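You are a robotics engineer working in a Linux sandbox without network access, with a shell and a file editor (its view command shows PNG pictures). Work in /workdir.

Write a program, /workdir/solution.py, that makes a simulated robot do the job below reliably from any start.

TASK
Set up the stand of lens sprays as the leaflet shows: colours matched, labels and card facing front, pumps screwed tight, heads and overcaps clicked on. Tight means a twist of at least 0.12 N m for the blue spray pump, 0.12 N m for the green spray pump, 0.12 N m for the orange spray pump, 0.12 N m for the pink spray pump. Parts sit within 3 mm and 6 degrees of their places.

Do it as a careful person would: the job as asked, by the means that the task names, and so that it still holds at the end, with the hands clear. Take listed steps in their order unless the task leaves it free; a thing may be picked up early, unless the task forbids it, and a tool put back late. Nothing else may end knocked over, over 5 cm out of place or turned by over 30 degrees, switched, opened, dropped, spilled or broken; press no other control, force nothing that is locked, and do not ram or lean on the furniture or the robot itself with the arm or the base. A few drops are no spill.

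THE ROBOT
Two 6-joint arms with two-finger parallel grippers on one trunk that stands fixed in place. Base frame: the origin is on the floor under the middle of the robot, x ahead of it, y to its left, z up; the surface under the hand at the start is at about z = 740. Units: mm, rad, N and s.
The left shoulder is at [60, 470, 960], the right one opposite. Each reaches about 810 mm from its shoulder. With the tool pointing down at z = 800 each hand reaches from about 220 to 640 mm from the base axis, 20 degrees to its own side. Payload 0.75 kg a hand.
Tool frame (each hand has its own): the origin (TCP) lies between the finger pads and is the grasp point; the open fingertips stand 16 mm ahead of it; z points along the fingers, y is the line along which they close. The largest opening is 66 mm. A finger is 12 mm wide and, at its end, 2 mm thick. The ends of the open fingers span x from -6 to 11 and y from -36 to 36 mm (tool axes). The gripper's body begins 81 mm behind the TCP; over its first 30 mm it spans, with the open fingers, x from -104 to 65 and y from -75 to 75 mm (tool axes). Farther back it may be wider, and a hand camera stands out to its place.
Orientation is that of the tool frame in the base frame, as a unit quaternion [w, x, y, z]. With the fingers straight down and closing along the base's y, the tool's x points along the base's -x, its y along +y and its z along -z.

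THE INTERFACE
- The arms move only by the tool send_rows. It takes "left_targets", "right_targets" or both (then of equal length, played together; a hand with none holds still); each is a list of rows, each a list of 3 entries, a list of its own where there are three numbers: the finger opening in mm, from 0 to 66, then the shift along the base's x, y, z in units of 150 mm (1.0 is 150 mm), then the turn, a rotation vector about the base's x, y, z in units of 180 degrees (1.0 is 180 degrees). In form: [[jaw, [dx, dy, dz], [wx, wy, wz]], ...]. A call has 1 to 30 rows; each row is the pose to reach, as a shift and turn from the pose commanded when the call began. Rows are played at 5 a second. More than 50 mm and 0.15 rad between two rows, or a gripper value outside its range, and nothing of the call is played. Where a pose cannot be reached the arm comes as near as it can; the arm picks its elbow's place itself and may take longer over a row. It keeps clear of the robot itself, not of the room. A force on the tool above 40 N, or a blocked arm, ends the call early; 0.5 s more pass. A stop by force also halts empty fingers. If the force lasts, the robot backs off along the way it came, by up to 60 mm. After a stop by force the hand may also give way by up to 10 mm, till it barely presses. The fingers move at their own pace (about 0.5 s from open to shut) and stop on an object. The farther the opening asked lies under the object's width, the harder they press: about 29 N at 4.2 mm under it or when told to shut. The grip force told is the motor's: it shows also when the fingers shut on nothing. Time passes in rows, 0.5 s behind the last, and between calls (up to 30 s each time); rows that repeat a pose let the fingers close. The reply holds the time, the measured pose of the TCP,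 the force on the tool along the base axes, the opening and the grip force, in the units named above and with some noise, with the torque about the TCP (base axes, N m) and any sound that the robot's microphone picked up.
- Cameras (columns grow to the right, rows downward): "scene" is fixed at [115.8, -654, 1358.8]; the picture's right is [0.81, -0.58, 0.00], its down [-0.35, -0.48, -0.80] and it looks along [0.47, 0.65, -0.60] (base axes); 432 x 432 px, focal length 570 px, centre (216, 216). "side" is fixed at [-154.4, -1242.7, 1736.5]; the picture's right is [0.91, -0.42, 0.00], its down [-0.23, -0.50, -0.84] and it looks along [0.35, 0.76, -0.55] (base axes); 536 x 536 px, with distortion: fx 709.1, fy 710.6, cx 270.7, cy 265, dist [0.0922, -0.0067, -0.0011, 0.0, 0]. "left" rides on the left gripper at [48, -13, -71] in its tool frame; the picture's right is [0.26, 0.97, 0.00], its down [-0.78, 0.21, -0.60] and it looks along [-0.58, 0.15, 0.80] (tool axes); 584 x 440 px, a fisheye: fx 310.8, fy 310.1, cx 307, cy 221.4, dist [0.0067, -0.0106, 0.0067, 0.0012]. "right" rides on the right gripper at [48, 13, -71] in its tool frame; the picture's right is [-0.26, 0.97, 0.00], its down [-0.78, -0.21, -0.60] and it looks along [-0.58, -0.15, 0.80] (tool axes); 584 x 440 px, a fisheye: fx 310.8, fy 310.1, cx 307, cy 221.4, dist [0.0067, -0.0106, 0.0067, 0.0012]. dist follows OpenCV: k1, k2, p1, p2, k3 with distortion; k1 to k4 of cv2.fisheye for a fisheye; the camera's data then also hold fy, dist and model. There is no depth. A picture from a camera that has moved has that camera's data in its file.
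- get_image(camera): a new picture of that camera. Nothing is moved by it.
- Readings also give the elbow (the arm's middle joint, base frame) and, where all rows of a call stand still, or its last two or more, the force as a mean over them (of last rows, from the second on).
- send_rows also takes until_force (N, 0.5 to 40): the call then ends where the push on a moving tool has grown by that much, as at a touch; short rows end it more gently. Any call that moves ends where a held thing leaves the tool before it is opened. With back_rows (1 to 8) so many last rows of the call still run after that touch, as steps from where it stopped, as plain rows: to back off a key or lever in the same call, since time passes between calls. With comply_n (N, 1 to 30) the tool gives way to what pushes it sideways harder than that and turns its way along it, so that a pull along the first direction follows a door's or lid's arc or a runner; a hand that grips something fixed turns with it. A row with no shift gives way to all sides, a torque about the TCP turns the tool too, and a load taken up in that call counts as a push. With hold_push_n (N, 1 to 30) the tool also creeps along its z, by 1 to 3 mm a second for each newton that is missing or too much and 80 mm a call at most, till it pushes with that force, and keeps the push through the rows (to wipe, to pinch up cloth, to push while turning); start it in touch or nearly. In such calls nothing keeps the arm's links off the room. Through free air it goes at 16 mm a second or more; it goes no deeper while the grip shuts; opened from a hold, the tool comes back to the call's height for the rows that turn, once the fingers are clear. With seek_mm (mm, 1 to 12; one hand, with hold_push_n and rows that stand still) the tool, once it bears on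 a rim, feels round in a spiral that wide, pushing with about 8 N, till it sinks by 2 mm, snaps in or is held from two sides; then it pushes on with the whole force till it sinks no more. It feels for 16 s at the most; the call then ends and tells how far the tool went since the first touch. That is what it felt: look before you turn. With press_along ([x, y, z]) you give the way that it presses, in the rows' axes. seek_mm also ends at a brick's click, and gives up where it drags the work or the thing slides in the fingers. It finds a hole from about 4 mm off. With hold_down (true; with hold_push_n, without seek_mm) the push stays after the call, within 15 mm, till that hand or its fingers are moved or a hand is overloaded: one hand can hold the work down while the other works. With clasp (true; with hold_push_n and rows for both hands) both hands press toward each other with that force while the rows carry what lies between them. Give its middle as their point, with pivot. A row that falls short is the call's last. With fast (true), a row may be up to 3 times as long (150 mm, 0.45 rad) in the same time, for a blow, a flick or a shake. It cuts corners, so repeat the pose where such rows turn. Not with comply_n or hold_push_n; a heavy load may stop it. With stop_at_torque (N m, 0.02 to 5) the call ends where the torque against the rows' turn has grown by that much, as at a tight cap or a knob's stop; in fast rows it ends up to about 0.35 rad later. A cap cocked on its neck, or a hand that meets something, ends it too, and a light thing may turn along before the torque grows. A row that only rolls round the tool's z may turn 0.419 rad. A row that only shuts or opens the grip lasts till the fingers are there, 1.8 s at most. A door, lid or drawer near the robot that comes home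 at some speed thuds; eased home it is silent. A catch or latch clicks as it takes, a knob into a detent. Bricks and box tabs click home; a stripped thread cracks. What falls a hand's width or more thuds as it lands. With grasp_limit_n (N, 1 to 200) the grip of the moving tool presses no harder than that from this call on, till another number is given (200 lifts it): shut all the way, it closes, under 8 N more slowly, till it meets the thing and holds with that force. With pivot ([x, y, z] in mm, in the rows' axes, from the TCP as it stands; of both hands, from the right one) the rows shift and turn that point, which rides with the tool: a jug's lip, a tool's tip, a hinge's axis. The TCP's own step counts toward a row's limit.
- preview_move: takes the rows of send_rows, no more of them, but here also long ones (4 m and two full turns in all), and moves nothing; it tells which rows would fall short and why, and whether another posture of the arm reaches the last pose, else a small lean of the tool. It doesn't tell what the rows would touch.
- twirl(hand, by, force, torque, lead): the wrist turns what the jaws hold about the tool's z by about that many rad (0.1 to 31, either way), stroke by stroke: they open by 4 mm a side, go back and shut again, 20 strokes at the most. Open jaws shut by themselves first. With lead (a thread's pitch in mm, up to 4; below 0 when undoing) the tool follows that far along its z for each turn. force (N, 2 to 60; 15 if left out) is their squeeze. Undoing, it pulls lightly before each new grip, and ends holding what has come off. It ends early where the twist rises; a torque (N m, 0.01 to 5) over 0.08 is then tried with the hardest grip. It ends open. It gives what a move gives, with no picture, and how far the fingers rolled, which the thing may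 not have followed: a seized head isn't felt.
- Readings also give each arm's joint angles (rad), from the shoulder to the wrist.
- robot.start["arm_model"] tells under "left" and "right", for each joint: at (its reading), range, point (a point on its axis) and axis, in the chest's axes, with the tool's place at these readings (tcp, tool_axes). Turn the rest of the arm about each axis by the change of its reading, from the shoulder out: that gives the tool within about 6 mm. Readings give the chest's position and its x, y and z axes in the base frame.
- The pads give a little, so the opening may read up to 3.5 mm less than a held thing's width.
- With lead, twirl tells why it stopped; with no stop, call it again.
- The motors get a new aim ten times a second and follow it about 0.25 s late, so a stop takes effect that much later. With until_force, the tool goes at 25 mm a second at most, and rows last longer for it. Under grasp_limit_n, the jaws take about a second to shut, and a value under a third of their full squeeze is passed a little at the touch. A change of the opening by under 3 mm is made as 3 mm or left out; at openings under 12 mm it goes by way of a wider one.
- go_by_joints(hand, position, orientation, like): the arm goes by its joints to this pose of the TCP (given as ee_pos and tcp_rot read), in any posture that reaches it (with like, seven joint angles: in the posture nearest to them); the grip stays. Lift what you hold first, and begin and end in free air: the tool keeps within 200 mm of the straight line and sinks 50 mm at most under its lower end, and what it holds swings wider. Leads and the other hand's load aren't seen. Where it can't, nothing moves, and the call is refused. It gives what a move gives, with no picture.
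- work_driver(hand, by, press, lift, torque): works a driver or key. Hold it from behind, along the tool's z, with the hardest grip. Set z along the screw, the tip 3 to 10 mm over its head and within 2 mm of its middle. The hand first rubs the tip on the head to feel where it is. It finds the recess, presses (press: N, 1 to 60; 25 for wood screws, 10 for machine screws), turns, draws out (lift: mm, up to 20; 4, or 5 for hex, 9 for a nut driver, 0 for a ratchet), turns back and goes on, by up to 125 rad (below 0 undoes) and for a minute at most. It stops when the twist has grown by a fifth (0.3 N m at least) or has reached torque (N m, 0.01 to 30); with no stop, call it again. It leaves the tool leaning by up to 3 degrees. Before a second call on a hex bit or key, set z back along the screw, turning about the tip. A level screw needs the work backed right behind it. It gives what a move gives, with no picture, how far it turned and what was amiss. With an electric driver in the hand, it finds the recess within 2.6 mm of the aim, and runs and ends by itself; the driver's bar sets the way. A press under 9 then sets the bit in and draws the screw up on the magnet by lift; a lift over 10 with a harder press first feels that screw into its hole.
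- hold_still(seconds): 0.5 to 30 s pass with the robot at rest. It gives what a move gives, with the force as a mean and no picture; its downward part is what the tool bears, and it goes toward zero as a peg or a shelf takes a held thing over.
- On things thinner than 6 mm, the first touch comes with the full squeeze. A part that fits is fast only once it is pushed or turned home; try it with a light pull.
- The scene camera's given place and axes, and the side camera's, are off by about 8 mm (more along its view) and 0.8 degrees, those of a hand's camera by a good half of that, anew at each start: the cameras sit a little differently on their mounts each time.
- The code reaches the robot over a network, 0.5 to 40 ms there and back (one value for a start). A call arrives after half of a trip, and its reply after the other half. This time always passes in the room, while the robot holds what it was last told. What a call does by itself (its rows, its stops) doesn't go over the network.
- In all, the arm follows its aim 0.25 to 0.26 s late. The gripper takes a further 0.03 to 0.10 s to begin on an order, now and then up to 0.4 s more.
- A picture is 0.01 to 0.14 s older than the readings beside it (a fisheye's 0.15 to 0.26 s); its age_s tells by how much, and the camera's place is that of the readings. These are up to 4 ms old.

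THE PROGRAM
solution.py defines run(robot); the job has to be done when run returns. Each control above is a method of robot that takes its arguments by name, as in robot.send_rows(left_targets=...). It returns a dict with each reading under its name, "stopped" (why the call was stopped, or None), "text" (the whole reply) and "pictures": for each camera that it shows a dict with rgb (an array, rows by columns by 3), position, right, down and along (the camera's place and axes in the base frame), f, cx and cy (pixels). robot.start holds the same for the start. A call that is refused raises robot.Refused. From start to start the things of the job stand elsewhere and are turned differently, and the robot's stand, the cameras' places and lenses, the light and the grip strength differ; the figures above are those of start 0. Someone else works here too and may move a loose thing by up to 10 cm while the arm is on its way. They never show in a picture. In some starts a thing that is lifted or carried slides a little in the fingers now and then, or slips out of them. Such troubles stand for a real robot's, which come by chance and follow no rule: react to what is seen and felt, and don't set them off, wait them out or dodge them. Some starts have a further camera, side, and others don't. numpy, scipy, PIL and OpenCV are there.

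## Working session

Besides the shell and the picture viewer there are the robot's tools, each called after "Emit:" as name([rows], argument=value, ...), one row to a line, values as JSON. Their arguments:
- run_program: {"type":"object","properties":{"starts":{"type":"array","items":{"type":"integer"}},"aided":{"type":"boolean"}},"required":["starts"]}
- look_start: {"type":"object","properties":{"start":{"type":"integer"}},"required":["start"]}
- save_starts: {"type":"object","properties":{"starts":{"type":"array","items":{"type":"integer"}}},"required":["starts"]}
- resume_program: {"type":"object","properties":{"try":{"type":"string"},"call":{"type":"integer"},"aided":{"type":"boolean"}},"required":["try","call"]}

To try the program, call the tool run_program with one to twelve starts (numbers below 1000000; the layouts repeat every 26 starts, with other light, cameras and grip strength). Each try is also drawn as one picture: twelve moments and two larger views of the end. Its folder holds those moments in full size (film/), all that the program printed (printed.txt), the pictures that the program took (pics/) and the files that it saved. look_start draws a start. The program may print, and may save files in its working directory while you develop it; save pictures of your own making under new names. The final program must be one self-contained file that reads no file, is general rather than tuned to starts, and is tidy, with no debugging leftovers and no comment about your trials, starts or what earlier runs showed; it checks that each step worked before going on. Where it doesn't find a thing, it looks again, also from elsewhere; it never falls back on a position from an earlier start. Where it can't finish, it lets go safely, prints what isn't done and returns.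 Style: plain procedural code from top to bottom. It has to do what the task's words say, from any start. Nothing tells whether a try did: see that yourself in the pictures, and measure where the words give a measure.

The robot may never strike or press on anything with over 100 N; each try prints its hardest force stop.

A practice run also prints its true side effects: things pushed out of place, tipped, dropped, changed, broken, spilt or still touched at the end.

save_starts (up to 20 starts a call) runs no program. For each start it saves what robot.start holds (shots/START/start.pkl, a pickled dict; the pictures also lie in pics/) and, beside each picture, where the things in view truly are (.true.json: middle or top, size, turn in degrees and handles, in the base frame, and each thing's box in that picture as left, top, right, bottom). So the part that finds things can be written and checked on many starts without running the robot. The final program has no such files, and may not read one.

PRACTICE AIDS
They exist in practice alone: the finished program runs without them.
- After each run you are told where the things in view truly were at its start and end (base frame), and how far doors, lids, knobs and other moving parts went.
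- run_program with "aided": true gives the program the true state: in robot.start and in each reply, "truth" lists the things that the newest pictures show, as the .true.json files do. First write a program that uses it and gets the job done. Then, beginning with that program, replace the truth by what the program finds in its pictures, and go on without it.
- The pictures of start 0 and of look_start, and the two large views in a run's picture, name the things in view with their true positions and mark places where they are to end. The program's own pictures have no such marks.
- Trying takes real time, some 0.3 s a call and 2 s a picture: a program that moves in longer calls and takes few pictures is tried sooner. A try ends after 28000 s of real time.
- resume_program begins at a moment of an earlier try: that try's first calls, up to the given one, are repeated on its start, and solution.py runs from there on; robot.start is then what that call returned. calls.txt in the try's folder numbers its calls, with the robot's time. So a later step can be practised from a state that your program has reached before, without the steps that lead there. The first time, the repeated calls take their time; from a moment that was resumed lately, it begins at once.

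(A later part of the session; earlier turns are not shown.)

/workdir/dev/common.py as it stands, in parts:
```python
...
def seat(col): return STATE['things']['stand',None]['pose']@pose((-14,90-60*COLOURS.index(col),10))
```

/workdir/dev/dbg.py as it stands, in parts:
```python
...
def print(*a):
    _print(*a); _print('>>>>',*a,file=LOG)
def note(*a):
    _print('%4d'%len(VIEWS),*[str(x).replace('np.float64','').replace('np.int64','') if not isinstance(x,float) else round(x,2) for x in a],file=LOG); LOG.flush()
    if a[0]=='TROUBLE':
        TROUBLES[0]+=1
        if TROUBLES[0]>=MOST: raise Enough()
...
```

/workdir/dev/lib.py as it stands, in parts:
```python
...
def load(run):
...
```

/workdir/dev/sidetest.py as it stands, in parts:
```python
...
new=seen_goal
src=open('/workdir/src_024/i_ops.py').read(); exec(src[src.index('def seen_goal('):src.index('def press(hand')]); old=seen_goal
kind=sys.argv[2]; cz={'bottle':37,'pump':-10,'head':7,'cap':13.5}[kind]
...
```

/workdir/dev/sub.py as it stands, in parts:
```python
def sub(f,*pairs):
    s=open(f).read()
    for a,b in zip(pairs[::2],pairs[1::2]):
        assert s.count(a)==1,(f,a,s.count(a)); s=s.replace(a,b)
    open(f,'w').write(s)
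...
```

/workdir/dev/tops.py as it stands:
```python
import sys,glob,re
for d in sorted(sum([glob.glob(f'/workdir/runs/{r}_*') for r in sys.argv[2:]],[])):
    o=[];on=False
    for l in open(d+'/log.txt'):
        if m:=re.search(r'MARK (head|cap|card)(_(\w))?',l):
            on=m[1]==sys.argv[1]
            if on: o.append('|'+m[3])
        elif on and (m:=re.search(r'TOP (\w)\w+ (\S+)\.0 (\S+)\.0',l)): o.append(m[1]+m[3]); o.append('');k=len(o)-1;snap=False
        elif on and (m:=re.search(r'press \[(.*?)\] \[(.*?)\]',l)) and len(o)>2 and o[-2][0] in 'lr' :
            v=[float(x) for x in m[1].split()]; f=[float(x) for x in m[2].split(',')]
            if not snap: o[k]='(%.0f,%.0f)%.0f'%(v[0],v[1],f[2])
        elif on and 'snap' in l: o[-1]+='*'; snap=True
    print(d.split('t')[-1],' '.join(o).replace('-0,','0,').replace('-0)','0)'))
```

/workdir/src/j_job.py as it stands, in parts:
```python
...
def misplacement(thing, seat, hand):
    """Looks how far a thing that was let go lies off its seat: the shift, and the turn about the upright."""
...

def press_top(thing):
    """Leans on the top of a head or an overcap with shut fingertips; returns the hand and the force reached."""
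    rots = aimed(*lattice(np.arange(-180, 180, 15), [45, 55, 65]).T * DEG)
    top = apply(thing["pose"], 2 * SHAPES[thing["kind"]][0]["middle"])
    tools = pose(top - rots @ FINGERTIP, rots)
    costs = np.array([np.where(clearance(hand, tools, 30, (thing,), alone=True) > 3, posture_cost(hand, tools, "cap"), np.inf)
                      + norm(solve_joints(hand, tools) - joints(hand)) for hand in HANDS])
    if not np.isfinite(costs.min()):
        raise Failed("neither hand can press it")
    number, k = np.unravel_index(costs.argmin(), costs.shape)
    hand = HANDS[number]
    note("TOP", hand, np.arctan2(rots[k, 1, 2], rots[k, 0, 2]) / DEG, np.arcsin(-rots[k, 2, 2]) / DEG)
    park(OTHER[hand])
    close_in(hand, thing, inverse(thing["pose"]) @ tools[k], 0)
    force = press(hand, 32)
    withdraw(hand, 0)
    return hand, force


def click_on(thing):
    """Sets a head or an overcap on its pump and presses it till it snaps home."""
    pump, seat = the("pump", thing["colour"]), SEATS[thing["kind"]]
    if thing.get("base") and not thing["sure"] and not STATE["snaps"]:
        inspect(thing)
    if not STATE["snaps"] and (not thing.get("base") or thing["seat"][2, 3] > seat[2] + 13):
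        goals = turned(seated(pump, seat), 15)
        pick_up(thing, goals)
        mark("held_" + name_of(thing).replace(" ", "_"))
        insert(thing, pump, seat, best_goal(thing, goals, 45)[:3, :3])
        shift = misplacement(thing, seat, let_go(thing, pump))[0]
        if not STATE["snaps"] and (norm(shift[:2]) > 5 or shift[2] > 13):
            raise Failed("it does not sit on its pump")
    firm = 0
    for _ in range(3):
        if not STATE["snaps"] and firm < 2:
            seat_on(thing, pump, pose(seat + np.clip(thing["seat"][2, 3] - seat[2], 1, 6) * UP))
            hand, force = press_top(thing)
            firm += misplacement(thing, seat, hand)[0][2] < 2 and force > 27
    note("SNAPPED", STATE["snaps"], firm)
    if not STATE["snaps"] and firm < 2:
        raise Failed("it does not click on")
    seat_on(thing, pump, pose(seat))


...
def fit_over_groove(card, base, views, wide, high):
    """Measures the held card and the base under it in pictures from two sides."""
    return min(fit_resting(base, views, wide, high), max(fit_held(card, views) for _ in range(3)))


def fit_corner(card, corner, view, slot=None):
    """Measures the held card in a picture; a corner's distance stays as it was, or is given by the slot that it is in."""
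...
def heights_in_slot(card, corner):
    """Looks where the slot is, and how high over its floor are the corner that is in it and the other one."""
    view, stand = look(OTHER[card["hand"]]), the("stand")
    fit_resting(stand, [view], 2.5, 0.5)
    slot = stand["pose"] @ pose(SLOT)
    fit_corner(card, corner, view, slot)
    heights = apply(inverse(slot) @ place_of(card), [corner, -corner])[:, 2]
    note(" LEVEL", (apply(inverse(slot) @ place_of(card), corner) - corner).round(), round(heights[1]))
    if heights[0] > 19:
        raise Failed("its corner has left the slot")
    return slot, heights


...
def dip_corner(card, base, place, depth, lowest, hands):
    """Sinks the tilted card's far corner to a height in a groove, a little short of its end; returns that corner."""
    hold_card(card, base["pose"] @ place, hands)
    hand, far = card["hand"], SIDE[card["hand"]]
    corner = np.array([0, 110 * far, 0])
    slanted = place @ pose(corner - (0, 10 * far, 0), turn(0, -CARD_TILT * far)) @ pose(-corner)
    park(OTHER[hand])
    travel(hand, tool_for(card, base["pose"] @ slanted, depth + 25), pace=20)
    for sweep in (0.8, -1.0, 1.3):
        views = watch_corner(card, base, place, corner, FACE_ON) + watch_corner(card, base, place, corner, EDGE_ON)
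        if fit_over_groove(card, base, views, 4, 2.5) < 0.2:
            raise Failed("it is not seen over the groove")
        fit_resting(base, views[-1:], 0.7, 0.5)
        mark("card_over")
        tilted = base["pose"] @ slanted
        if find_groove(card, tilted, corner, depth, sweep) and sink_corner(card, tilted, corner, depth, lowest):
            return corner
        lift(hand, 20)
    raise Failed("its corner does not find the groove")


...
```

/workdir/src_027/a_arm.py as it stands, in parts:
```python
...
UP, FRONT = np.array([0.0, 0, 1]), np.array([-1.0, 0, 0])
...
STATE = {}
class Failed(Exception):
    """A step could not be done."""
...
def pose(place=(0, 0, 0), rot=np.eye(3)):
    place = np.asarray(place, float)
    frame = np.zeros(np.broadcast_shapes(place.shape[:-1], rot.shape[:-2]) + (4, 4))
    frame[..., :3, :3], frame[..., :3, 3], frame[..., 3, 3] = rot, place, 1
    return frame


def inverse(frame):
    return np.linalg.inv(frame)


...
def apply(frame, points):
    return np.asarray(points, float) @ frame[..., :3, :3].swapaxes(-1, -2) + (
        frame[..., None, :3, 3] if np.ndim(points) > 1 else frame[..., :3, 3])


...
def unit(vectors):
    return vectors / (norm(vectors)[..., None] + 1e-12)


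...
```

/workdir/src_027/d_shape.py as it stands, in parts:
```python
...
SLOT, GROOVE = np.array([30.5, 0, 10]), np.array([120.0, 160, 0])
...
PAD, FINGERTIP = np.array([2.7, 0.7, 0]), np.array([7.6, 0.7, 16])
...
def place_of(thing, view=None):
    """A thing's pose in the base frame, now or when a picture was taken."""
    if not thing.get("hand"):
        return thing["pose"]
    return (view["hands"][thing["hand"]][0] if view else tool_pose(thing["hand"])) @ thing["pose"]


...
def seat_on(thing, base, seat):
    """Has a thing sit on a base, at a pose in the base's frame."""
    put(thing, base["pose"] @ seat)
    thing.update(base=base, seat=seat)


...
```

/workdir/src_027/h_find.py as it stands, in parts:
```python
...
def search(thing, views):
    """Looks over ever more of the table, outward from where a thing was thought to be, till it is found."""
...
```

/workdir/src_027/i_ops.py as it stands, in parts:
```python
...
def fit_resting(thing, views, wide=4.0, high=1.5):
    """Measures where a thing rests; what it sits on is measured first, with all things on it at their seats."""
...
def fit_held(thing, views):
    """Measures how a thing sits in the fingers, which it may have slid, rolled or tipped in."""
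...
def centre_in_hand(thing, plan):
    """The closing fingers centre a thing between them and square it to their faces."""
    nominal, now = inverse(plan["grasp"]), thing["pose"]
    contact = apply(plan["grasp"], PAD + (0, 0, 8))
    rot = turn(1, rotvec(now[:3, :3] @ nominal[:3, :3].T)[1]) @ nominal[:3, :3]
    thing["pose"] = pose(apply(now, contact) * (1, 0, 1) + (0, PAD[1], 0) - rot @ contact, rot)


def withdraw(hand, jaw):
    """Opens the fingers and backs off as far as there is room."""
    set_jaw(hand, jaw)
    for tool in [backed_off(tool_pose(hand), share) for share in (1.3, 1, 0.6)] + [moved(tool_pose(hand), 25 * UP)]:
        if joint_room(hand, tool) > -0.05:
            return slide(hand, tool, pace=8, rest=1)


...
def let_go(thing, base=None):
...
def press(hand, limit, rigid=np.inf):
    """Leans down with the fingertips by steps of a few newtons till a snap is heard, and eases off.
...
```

```bash
cd /workdir && python3 dev/tops.py head 028 | cut -c1-260; echo; python3 dev/tops.py cap 028 | cut -c1-200 | head -50; cat src/g_grasp.py | sed -n 1,153p
```

```text
104 |b* |g* |o* |p*
106 |b* |g* |o* |p*
108 |b* |g* |o* |p*
109 |b* |g* |o* |p r65 (0,1)15*
112 |b* |g* |o* |p r65 (-2,0)34 r65 (0,-3)37 r65 (0,-1)31*
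113 
116 |b* |g* |o* |p*
119 |b* |g* |o* |p*
122 |b* |g* |o* |p*
123 |b* |g* |o* |p*
125 |b* |g r55 (-1,-1)21* |o* |p*
127 |b* |g* |o r55 (-2,-1)34 r55 (0,1)35 r55 (-1,-1)34 |p*

104 |b l55 (-1,0)9* |g r55 (1,0)15* |o r55 (0,0)9* |p r55 (-2,0)12*
106 |b r45 (1,0)16* |g r55 (0,-2)11* |o r65 (-1,-1)14* |p r55 (0,0)12*
108 |b l55 (1,0)15* |g l55 (0,-1)14* |o r45 (0,0)12* |p r55 (0,0)9*
109 |b r55 (0,1)11* |g r55 (0,0)17* |o r55 (1,0)14* |p r55 (-1,1)14*
112 |b l65 (0,0)7* |g l65 (-1,0)14* |o r55 (0,0)17* |p r55 (0,-1)17*
113 
116 |b r55 (-2,1)16* |g r55 (0,1)13* |o r55 (0,0)9* |p r55 (0,0)16*
119 |b l45 (0,0)13* |g r55 (0,0)13* |o r55 (2,0)13* |p r55 (-2,1)20*
122 |b r45 (-1,-1)12* |g r55 (0,1)16* |o r55 (0,0)12* |p r55 (-3,0)32 r55 (-1,1)18*
123 |b l55 (-2,1)18* |g r45 (0,-1)15* |o r55 (-1,0)14* |p r55 (-1,0)14*
125 |b r55 (0,0)10* |g r65 (-1,0)12* |o r55 (0,0)11* |p r55 (1,1)20*
127 |b r55 (-2,0)17* |g r55 (-1,0)20* |o r55 (-2,0)32* |p r55 (0,2)19*
# ---------------------------------------------------------------- choosing grasps
# A grasp is the tool's pose in the frame of the thing. Where no single grasp serves at both
# ends of a move, the thing is set down on the way and taken anew.

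# height on the thing, depth between the fingers, width, step between headings, cost
HOLDS = {"bottle": [(50, 4, 33.5, 90, 0), (48, 18, 33.5, 90, 3), (23, 18, 33.5, 90, 5), (70.5, 10.5, 16.5, 15, 5)],
         "pump": [(9.5, 10, 25, 15, 0)],
         "head": [(10, 10.5, 13.8, 15, 0), (7, 12.5, 13.8, 90, 20)],
         "cap": [(15, 9, 22, 15, 0)]}
# angles by which the fingers may stand askew to a thing that they cannot reach squarely
ASKEW = {"bottle": (0, -7, 7, -14, 14, -21, 21, -28, 28, -35, 35, -40, 40), "card": (0, -4, 4, -7, 7, -10, -12, -14, -16, -18)}
LIFT = {"bottle": 38, "pump": 72, "head": 22, "cap": 26, "card": 35}


def grasps_for(kind):
    """Grasps with the spots that they hold, their widths, their costs, and the costs of standing far askew.

    A card that is held askew jams in its groove unless the fingers point at its far lower corner.
    """
    found = []
    if kind == "card":
        spots = [(y, 158, np.arange(30, 151, 10)) for y in (0, -60, 60)] + [
            (102, 158, np.arange(10, 61, 5)), (-102, 158, np.arange(120, 171, 5))]
        for y, z, pitches in spots:
            for pitch in pitches * DEG:
                jam = 80 + 500 * np.abs(pitch - np.arctan2(z, y + np.array([110, -110]))).min()
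                for rot in aimed(-90 * DEG, pitch, np.array([0, np.pi])):
                    found.append((pose((0, y, z) - rot @ (PAD + (0, 0, 2)), rot), (0, y, z), 3, abs(y) / 15, jam))
    for height, depth, width, step, cost in HOLDS.get(kind, ()):
        for heading in np.arange(0, 360, step) * DEG:
            for rot in aimed(heading, np.arange(-175, 181, 5 if step == 90 or heading % (np.pi / 2) < 0.01 else 10) * DEG):
                if width > 30 or kind != "bottle" or rot[2, 2] < 0:
                    blind = kind == "head" and rot[0, 0] > -0.55
                    found.append((pose(height * UP - rot @ (PAD + (0, 0, depth)), rot), height * UP, width, cost + 4 * blind, 0))
    return [np.array(column) for column in zip(*found)]


def backed_off(tools, share=1.0):
    """Where the open hand waits before it closes in on a grasp."""
    return moved(tools, share * (14 * UP - 30 * tools[..., :3, 2]))


def is_flipped(tools):
    """Whether the camera is above the fingers, where a held thing hides what is under it."""
    return tools[..., 2, 0] > 0.3


def posture_cost(hand, tools, kind):
    """How awkward tool poses are for taking or setting down; infinite where they can't be had."""
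    steep = np.arcsin(np.clip(-tools[..., 2, 2], -1, 1)) / DEG
    fair = (np.abs(tools[..., 2, 1]) < 0.12) & (steep > 28) | (kind == "card")
    room = np.min([joint_room(hand, t) for t in (tools[fair], moved(tools[fair], LIFT[kind] * UP), backed_off(tools[fair]))], 0)
    cost = np.full(fair.shape, np.inf)
    straight = np.maximum(1 - (solve_joints(hand, tools[fair])[:, 2] - JOINT_LOW[2]) / 0.7, 0)
    cost[fair] = np.where(room > 0, 3 * np.maximum(1 - room / 0.3, 0) ** 2 + 4 * straight ** 2 + 10 * straight ** 6, np.inf)
    return cost + ((steep - 58) / (40 if kind == "card" else 18)) ** 2 + 3 * is_flipped(tools)


def crowding_cost(hand, tools, widths, thing, at_rest):
    """The cost of coming near to other things on the way in and out of grasps."""
    cost = np.zeros(len(tools))
    for width in np.unique(widths):
        own = tools[widths == width]
        ways = np.concatenate([own, backed_off(own, 0.4), backed_off(own)])
        gap = clearance(hand, ways, min(width + (32 if at_rest is None else 12), 66), () if at_rest else (thing,), False,
                        not (at_rest and thing.get("hand")))
        gap = np.minimum(gap.reshape(3, -1).min(0), clearance(hand, moved(own, LIFT[thing["kind"]] * UP), width, (thing,), False, True))
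        gap -= 4 * (thing["kind"] == "card")
        cost[widths == width] = np.where(gap > -2, 2 * np.maximum(1 - gap / 4, 0) + 30 * np.maximum(0.5 - gap, 0), np.inf)
    return cost


def resting(kind, place, rot):
    """The pose of a thing that rests, turned so, with its middle over a place."""
    parts = SHAPES[kind]
    low = min((part["corners"] @ rot.T)[:, 2].min() for part in parts)
    return pose(np.asarray(place) - (rot @ parts[0]["middle"]) * (1, 1, 0) - low * UP, rot)


def free_spots(thing, count=6):
    """Places on the mat with room around them."""
    grid = np.array([(x, y, 0) for x in np.arange(-160, 70, 15) for y in np.arange(-250, 251, 15)], float)
    spots = apply(STATE["things"]["mat", None]["pose"], grid)
    room = gaps(spots + 12 * UP, 0, (thing, STATE["things"]["mat", None]), 90.0)
    merit, chosen = room - 0.12 * np.abs(spots[:, 1]) - 0.1 * np.abs(spots[:, 0] - 400), []
    merit[room < (45 if thing["kind"] == "bottle" else 28)] = -np.inf
    while len(chosen) < count and merit.max() > -np.inf:
        chosen.append(spots[merit.argmax()])
        merit[norm(spots - chosen[-1]) < 75] = -np.inf
    return chosen


def is_upright(thing):
    return place_of(thing)[2, 2] > 0.9


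def turned(frame, step):
    """A pose turned about its own z in all steps of so many degrees."""
    return list(frame @ pose(rot=turn(2, np.arange(0, 360, step) * DEG)))


def way_stations(thing):
    """Poses in which a thing may be set down on the mat on its way."""
    kind, stations = thing["kind"], []
    rots = [] if kind == "pump" else [np.eye(3)]
    if kind == "pump" or not is_upright(thing):
        rots += list(turn(1, np.pi / 2) @ turn(2, np.arange(4) * np.pi / 2))
    for spot in free_spots(thing):
        stations += [resting(kind, spot, turn(2, yaw) @ rot) for rot in rots for yaw in np.arange(0, 360, 30) * DEG]
    return stations


def plan_move(thing, goals, stations=(), hands=HANDS, makeshift=0.0):
    """The first leg of the best way to a goal; all goals but the first cost a makeshift's price on top."""
    kind, frame = thing["kind"], place_of(thing)
    sunk = (resting(kind, on_furniture(middle_of(thing)[None])[0], frame[:3, :3]) - frame)[2, 3]
    frame = moved(frame, sunk * (0 < sunk < 8) * UP)
    askew = np.array((0,) if thing.get("hand") else ASKEW.get(kind, (0,))) * DEG
    first, last = len(askew), len(askew) + len(goals)
    grasps, spots, widths, extra, jam = grasps_for(kind)
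    poses = np.array([frame] * first + list(goals) + list(stations))
    tools = poses[:, None] @ grasps
    axes = tools[0, :, :3, 0] if kind == "card" else UP[None]
    tools[:first] = pose(apply(frame, spots), np.array([spin(angle * axes) for angle in askew])) @ moved(tools[0], -apply(frame, spots))
    cost = np.hstack([posture_cost(hand, tools, kind) + extra / 2 + (0 if hand in hands and not load_of(hand) else np.inf) for hand in HANDS])
    cost[:first] += 36 * np.abs(askew)[:, None] + np.outer(np.maximum(np.abs(askew) - 4 * DEG, 0), np.tile(jam, 2))
    cost[first:last] += 15 * np.tile(is_flipped(tools[first:last]), 2) * (kind in SEATS)
    checked = np.zeros(len(poses), bool)
    while True:
        onward = np.full(len(poses), np.inf)
        onward[first], onward[first + 1:last] = 0, makeshift
        for _ in range(4):
            by_grasp = (cost + onward[:, None]).min(0)
            onward[last:] = (cost[last:] + by_grasp).min(1) + 7
        if not np.isfinite((cost[:first] + by_grasp).min()):
            return None
        rows, columns = [(cost[:first] + by_grasp).min(1).argmin()], []
        while not first <= rows[-1] < last:
            columns.append((cost[rows[-1]] + by_grasp).argmin())
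            rows.append((cost[:, columns[-1]] + onward).argmin())
        if checked[rows].all():
            break
        for row in np.array(rows)[~checked[rows]]:
            checked[row] = True
            for hand, own in zip(HANDS, np.split(cost[row], 2)):
                fair = np.isfinite(own)
                own[fair] += crowding_cost(hand, tools[row, fair], widths[fair], thing, None if 0 < row < first else row == 0)
    number, k = divmod(columns[0], len(grasps))
    STATE["dbg"] = [(HANDS[c // len(grasps)], spots[c % len(grasps)][2 - (kind == "card")], [(np.round(np.array([np.arctan2(t[1, 2], t[0, 2]), np.arcsin(-t[2, 2])]) / DEG).tolist(), "F" * int(t[2, 0] > .3), round(float(cost[r, c]), 1)) for r in rows[i:i + 2] for t in [tools[r, c % len(grasps)]]]) for i, c in enumerate(columns)], round(askew[rows[0]] / DEG)
    return {"hand": HANDS[number], "grasp": grasps[k], "spot": spots[k], "width": widths[k], "askew": askew[rows[0]],
            "take": inverse(frame) @ tools[rows[0], k], "goal": poses[rows[1]], "last": rows[1] < last}
```

```bash
cd /workdir && for r in 127:orange 112:pink 109:pink 125:green; do s=${r%:*}; c=${r#*:}; echo == $s; awk "/MARK held_${c}_head/{f=1} f&&/SNAPPED/{exit} f" runs/028_start$s/log.txt | grep -v "rest fit\|held fit\|side\|lift\|desc" | awk '/TOP/{t++} t<2' | tail -32 | cut -c1-130; done
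```

```text
== 127
 374 MARK held_orange_head 1886
 376 WATCHED True
 380   MISS orange head [0.28 0.52] 7.76 [-0.78  0.67 -0.68]
 382   DOWN orange head [-0.54 -0.12  6.01] [-1.8, -3.6, 4.3]
 382     RUB 21 6.0 -0.6,0.2,5.5 0.2,1.0,5.4 0.3,1.0,5.2 0.2,0.8,5.2 -0.1,0.5,5.2 -0.6,-0.3,5.4 -0.5,-0.3,5.4 -0.4,0.0,5.3 1.4,1.1
 384   DOWN orange head [-0.45  0.01  4.14] [-2.0, -1.8, 16.0]
 386 PRESSED orange head [-0.76  0.64  4.85]
 387 ALONG [0.34 0.17] [ 0.13 -0.35  9.92]
 389 RESULT orange head [ 0.4  -0.19  3.47] 0.24 [0.53 0.45]
 389 TOP right -15.0 55.0
 392    press [-0.81 -1.75 -1.29] [-2.98, -5.26, 3.69]
 392    press [-0.53 -1.22 -1.67] [-0.55, -0.18, 8.08]
 392    press [-0.51 -0.85 -1.87] [0.61, 1.69, 11.71]
 392    press [-1.84 -0.55 -2.97] [-1.86, -1.48, 15.55]
 392    press [-1.69 -0.2  -3.26] [2.02, 6.19, 20.39]
 392    press [-2.19 -0.46 -3.26] [-0.6, 1.24, 21.3]
 392    press [-2.31 -0.59 -3.26] [-2.81, -3.17, 24.12]
 392    press [-2.3  -0.5  -3.36] [1.43, 3.13, 28.43]
 392    press [-2.03 -0.52 -3.24] [-0.25, 2.18, 32.51]
 392    press [-2.21 -0.88 -3.23] [-0.58, 1.01, 34.18]
 394 RESULT orange head [-1.    0.37  2.15] -0.63 [0.36 0.31]
== 112
 294 MARK held_pink_head 1746
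 296 WATCHED True
 300   MISS pink head [ 0.27 -0.54] 9.24 [ 0.49 -0.84  0.28]
 302   DOWN pink head [-1.69  0.62  6.14] [-2.2, -1.7, 7.5]
 302     RUB 23 6.1 -1.0,1.1,6.3 -0.6,1.3,6.2 0.1,1.8,6.6 -0.9,0.7,6.2 -0.8,0.7,6.2 -0.7,-0.8,6.2 -1.0,-0.3,6.0 -0.6,0.3,6.1 1.2,1
 304   DOWN pink head [-1.24  0.74  6.18] [-6.8, -6.7, 16.8]
 305 ALONG [0.18 0.53] [-0.32  0.61 12.63]
 307   MISS pink head [ 1.43 -2.05] 7.18 [-0.05  0.29 -0.98]
 309   MISS pink head [0.89 0.08] 6.53 [-0.31 -0.06  1.07]
 311   DOWN pink head [-0.7   0.77  6.19] [-3.9, -4.8, 8.4]
 311     RUB 2 6.2 -0.2,1.7,6.2 -0.2,1.8,6.2 -0.1,0.4,4.3 [-3.4, -3.7, 7.4]
 313   DOWN pink head [0.98 0.53 2.7 ] [-6.5, -7.1, 14.3]
 313    press [ 0.13 -0.06 -0.51] [-6.67, -8.0, 17.12]
 315 PRESSED pink head [1.14 0.63 2.17]
 317 RESULT pink head [-1.55  0.42  1.92] -2.57 [0.49 0.4 ]
 317 TOP right 0.0 65.0
 320    press [-1.24  0.84 -1.82] [-1.68, -2.88, 3.32]
 320    press [-1.36  1.09 -2.24] [-1.66, -2.22, 8.56]
 320    press [-1.24  1.18 -2.55] [1.7, 1.95, 13.29]
 320    press [-1.85  0.59 -2.59] [-2.69, -3.57, 15.85]
 320    press [-1.87  0.48 -2.61] [-4.2, -5.2, 19.08]
 320    press [-1.52  0.53 -2.63] [1.93, 2.5, 22.88]
 320    press [-1.62  0.21 -2.74] [-1.12, -1.21, 27.58]
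 320    press [-1.62  0.11 -2.64] [0.17, 1.05, 28.74]
 320    press [-1.63  0.19 -2.75] [2.63, 3.44, 31.84]
 320    press [-1.51 -0.14 -2.86] [-2.37, -2.05, 33.62]
 322 RESULT pink head [-1.84  0.51  2.16] -5.15 [0.47 0.41]
== 109
 285 MARK held_pink_head 1559
 287 WATCHED True
 291   MISS pink head [ 0.19 -0.3 ] 11.13 [-0.33 -0.11  0.74]
 293   DOWN pink head [-0.23  0.3   6.1 ] [1.2, 1.5, 5.5]
 293     RUB 7 6.1 -0.2,0.2,5.9 0.2,-0.4,5.4 0.3,-0.5,5.4 0.3,-0.5,5.4 -0.4,-0.3,5.0 -0.6,-0.0,5.0 -0.8,-0.4,4.8 -0.5,-0.3,4.6 [-1
 295   DOWN pink head [ 0.72 -0.28  2.23] [-8.7, -8.2, 15.1]
 297 PRESSED pink head [0.11 0.25 2.87]
 299 RESULT pink head [-0.44  0.28  0.96] 1.52 [0.5  0.42]
 299 TOP right -45.0 65.0
 302    press [ 0.25 -0.   -0.09] [0.07, 0.75, 7.17]
 302    press [ 0.39  0.05 -0.4 ] [-1.95, -1.67, 11.15]
 302    press [ 0.    0.54 -0.9 ] [0.0, 1.5, 15.47]
 302   SAID heard: snap
 302    press [ 0.29  0.09 -2.82] [4.56, 7.23, 18.96]
 304 RESULT pink head [-0.21  0.21  0.02] -0.4 [0.45 0.39]
== 125
 295 MARK held_green_head 1614
 297 WATCHED True
 301   MISS green head [-1.98  1.07] 11.67 [ 0.31  0.17 -0.15]
 303   MISS green head [0.44 0.23] 10.14 [ 0.37  0.05 -0.32]
 305   DOWN green head [0.38 0.07 6.35] [1.6, 3.7, 4.7]
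 305     RUB 10 6.3 0.5,-0.0,5.5 0.6,-0.0,5.4 0.9,0.4,5.5 0.4,0.0,5.4 0.2,0.0,5.4 -0.1,-0.9,5.3 -0.1,-0.9,5.3 -0.0,0.5,4.9 1.0,0.1
 307   DOWN green head [-0.02  0.65  3.4 ] [-1.4, -1.6, 17.2]
 309 PRESSED green head [0.29 0.18 3.44]
 311 RESULT green head [-0.12  0.08  0.43] -1.74 [0.66 0.56]
 311 TOP right -15.0 55.0
 314    press [-0.33 -0.59 -0.26] [-3.21, -8.07, 11.6]
 314    press [-0.25 -0.49 -0.37] [2.78, 2.83, 16.77]
 314    press [-0.4  -0.28 -0.85] [4.26, 5.68, 20.95]
 314    press [-0.71 -1.11 -1.95] [-1.01, -4.94, 20.96]
 314   SAID heard: snap
 314    press [-0.41 -1.46 -3.35] [-0.69, -4.63, 24.03]
 316 RESULT green head [-0.28 -0.01  0.28] -0.79 [0.6  0.51]
```

```bash
cd /workdir && cp -r src src_028 && cd src && cat > /tmp/ed.py <<'EOF'
exec(open('/workdir/dev/sub.py').read())
sub('j_job.py','''def press_top(thing):
    """Leans on the top of a head or an overcap with shut fingertips; returns the hand and the force reached."""''',
'''def press_top(thing, beyond):
    """Leans with shut fingertips on the top of a head or an overcap, a little beyond its middle; returns the hand."""''',
'''    tools = pose(top - rots @ FINGERTIP, rots)
''','''    tools = pose(top - rots @ FINGERTIP + beyond * unit(rots[..., 2] * (1, 1, 0)), rots)
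''',
'''    force = press(hand, 32)
    withdraw(hand, 0)
    return hand, force
''','''    press(hand, 32)
    withdraw(hand, 0)
    return hand
''',
'''        shift = misplacement(thing, seat, let_go(thing, pump))[0]
''','''        if thing["kind"] == "head" and not STATE["snaps"]:
            press(thing["hand"], 27)
        shift = misplacement(thing, seat, let_go(thing, pump))[0]
''',
'''    firm = 0
    for _ in range(3):
        if not STATE["snaps"] and firm < 2:
            seat_on(thing, pump, pose(seat + np.clip(thing["seat"][2, 3] - seat[2], 1, 6) * UP))
            hand, force = press_top(thing)
            firm += misplacement(thing, seat, hand)[0][2] < 2 and force > 27
    note("SNAPPED", STATE["snaps"], firm)
    if not STATE["snaps"] and firm < 2:
''','''    for beyond in (0.7, 3, -2):
        if not STATE["snaps"]:
            seat_on(thing, pump, pose(seat + np.clip(thing["seat"][2, 3] - seat[2], 1, 6) * UP))
            misplacement(thing, seat, press_top(thing, beyond))
    note("SNAPPED", STATE["snaps"])
    if not STATE["snaps"]:
''',
'''    return min(fit_resting(base, views, wide, high), max(fit_held(card, views) for _ in range(3)))
''','''    base_quality, trials = fit_resting(base, views, wide, high), []
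    for frame in (card["pose"], card["gripped"]):
        if not trials or trials[0][0] < 0.42:
            card["pose"] = frame
            trials.append((max(fit_held(card, views) for _ in range(3)), card["pose"]))
    quality, card["pose"] = max(trials, key=lambda trial: trial[0])
    if base_quality < 0.2 or quality < 0.28:
        raise Failed("it is not seen over the groove")
    card["gripped"] = card["pose"]
''',
'''        if fit_over_groove(card, base, views, 4, 2.5) < 0.2:
            raise Failed("it is not seen over the groove")
''','''        fit_over_groove(card, base, views, 4, 2.5)
''',
'''    fit_resting(stand, [view], 2.5, 0.5)
    slot = stand["pose"] @ pose(SLOT)
    fit_corner(card, corner, view, slot)
    heights = apply(inverse(slot) @ place_of(card), [corner, -corner])[:, 2]
    note(" LEVEL", (apply(inverse(slot) @ place_of(card), corner) - corner).round(), round(heights[1]))
    if heights[0] > 19:
        raise Failed("its corner has left the slot")
    return slot, heights
''','''    if fit_resting(stand, [view], 2.5, 0.5) < 0.2 and fit_resting(stand, [view], 8, 0.5) < 0.2:
        raise Failed("the stand has shifted")
    slot = stand["pose"] @ pose(SLOT)
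    fit_corner(card, corner, view, slot)
    ends = apply(inverse(slot) @ place_of(card), [corner, -corner])
    note(" LEVEL", (ends[0] - corner).round(), round(ends[1, 2]))
    if ends[0, 2] > 19 or abs(ends[0, 1] - corner[1]) > 8:
        raise Failed("its corner is not at the end of the slot")
    return slot, ends[:, 2]
''')
sub('i_ops.py','''    thing["pose"] = pose(apply(now, contact) * (1, 0, 1) + (0, PAD[1], 0) - rot @ contact, rot)
''','''    thing["pose"] = thing["gripped"] = pose(apply(now, contact) * (1, 0, 1) + (0, PAD[1], 0) - rot @ contact, rot)
''')
EOF
python3 /tmp/ed.py; cd ..; grep -h -B1 "LEVEL" runs/02[468]*/log.txt | grep -c . ; python3 - <<'EOF'
import glob,re
a=[];b=[];c=[]
for f in sorted(glob.glob('/workdir/runs/02[568]*/log.txt')):
    L=open(f).read().split('\n')
    for i,l in enumerate(L):
        if ' LEVEL' in l and 'rest fit stand' in L[i-2]: a.append((float(L[i-2].split()[4]),f[14:26]))
        if 'MARK card_over' in l or ' ENDS' in l:
            k=i-2 if 'MARK' in l else i-1
            m=re.search(r'held fit card \[(.*?)\]',L[k]); 
            if m: b.append((max(map(float,m[1].split())),f[14:26],l[:5]))
            c.append((float(L[k-3].split()[4]),f[14:26],L[k-3].split()[3]))
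print(sorted(a)[:14]);print(sorted(b)[:14]);print(sorted(c)[:14])
EOF
```

```text
230Traceback (most recent call last):
  File "<stdin>", line 11, in <module>
IndexError: list index out of range
```

```bash
cd /workdir && python3 - <<'EOF'
import glob,re
a=[];b=[];c=[];d=[]
for f in sorted(glob.glob('/workdir/runs/02[568]*/log.txt')):
    L=open(f).read().split('\n')
    for i,l in enumerate(L):
        if ' LEVEL' in l and 'rest fit stand' in L[i-2]: a.append((float(L[i-2].split()[4]),f[14:26])); d.append((abs(float(re.search(r'\[(.*?)\]',l)[1].split()[1])),f[14:26]))
        if 'MARK card_over' in l or ' ENDS' in l:
            k=i-1
            while 'held fit card' not in L[k]: k-=1
            m=re.search(r'held fit card \[(.*?)\]',L[k]); 
            b.append((max(map(float,m[1].split())),f[14:26],l[:5]))
            while 'rest fit' not in L[k]: k-=1
            c.append((float(L[k].split()[4]),f[14:26],L[k].split()[3]))
print(sorted(a)[:14]);print(sorted(b)[:14]);print(sorted(c)[:14]);print(sorted(d)[::-1][:12])
EOF
cat > /tmp/t1.py <<'EOF'
exec(open('/workdir/dev/lib.py').read())
import copy
V,_=load('028_start109')
g=V[426]['things']['card',None]['pose']
T=STATE['things']=copy.deepcopy(V[434]['things']); card=T['card',None]; card['gripped']=g
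v=V[434]; tool_pose=lambda h,r=None:v['hands'][h][0]; opening=lambda h:v['hands'][h][1]
fit_over_groove(card,T['stand',None],[V[433],V[434]],4,2.5)
EOF
python3 /tmp/t1.py
```

```text
[(0.11, '028_start109'), (0.12, '028_start109'), (0.28, '026_start91/'), (0.28, '026_start91/'), (0.29, '026_start100'), (0.29, '026_start100'), (0.29, '026_start91/'), (0.29, '028_start112'), (0.29, '028_start112'), (0.3, '026_start100'), (0.3, '026_start81/'), (0.3, '026_start85/'), (0.3, '026_start85/'), (0.3, '026_start85/')]
[(0.2, '028_start109', ' 447 '), (0.41, '026_start100', ' 437 '), (0.41, '026_start84/', ' 447 '), (0.42, '028_start116', ' 383 '), (0.43, '028_start108', ' 378 '), (0.45, '026_start79/', ' 104 '), (0.46, '025_start70/', '  97 '), (0.46, '028_start104', ' 114 '), (0.47, '025_start58/', '  28 '), (0.47, '025_start76/', '  26 '), (0.47, '026_start102', ' 481 '), (0.47, '028_start104', '  94 '), (0.48, '025_start71/', '  47 '), (0.48, '026_start85/', ' 102 ')]
[(0.29, '026_start85/', 'stand'), (0.31, '026_start91/', 'stand'), (0.31, '028_start112', 'stand'), (0.31, '028_start119', 'stand'), (0.33, '028_start119', 'stand'), (0.34, '026_start100', 'stand'), (0.34, '026_start102', 'stand'), (0.34, '028_start104', 'stand'), (0.35, '026_start100', 'stand'), (0.35, '026_start84/', 'stand'), (0.35, '026_start92/', 'stand'), (0.35, '028_start106', 'stand'), (0.35, '028_start109', 'stand'), (0.35, '028_start109', 'stand')]
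[(19.0, '026_start84/'), (15.0, '026_start84/'), (13.0, '028_start109'), (13.0, '028_start109'), (12.0, '026_start92/'), (9.0, '028_start109'), (5.0, '028_start104'), (4.0, '028_start123'), (4.0, '028_start119'), (3.0, '028_start109'), (3.0, '026_start92/'), (2.0, '026_start100')]
rest fit stand 0.38214449728333605 [ 0.89 -1.98 -1.18] -0.057614454061198944
held fit card [0.13 0.13 0.15 0.11 0.18 0.09 0.17] [0.23 2.58 1.94] [-0.28 -0.92  0.28]
held fit card [0.18 0.19 0.15 0.13 0.18 0.09 0.19] [1.54 0.34 3.26] [-0.17 -1.57  0.25]
held fit card [0.18 0.19 0.16 0.15 0.18 0.1  0.17] [0.18 0.42 0.49] [ 0.34 -0.25  0.1 ]
held fit card [0.29 0.61] [ 10.68  -0.29 -18.2 ] [ 0.07  7.08 -0.46]
held fit card [0.61] [ 0.02  0.01 -0.02] [ 0.01  0.   -0.01]
held fit card [0.61] [0.   0.   0.01] [ 0.01 -0.   -0.  ]
```

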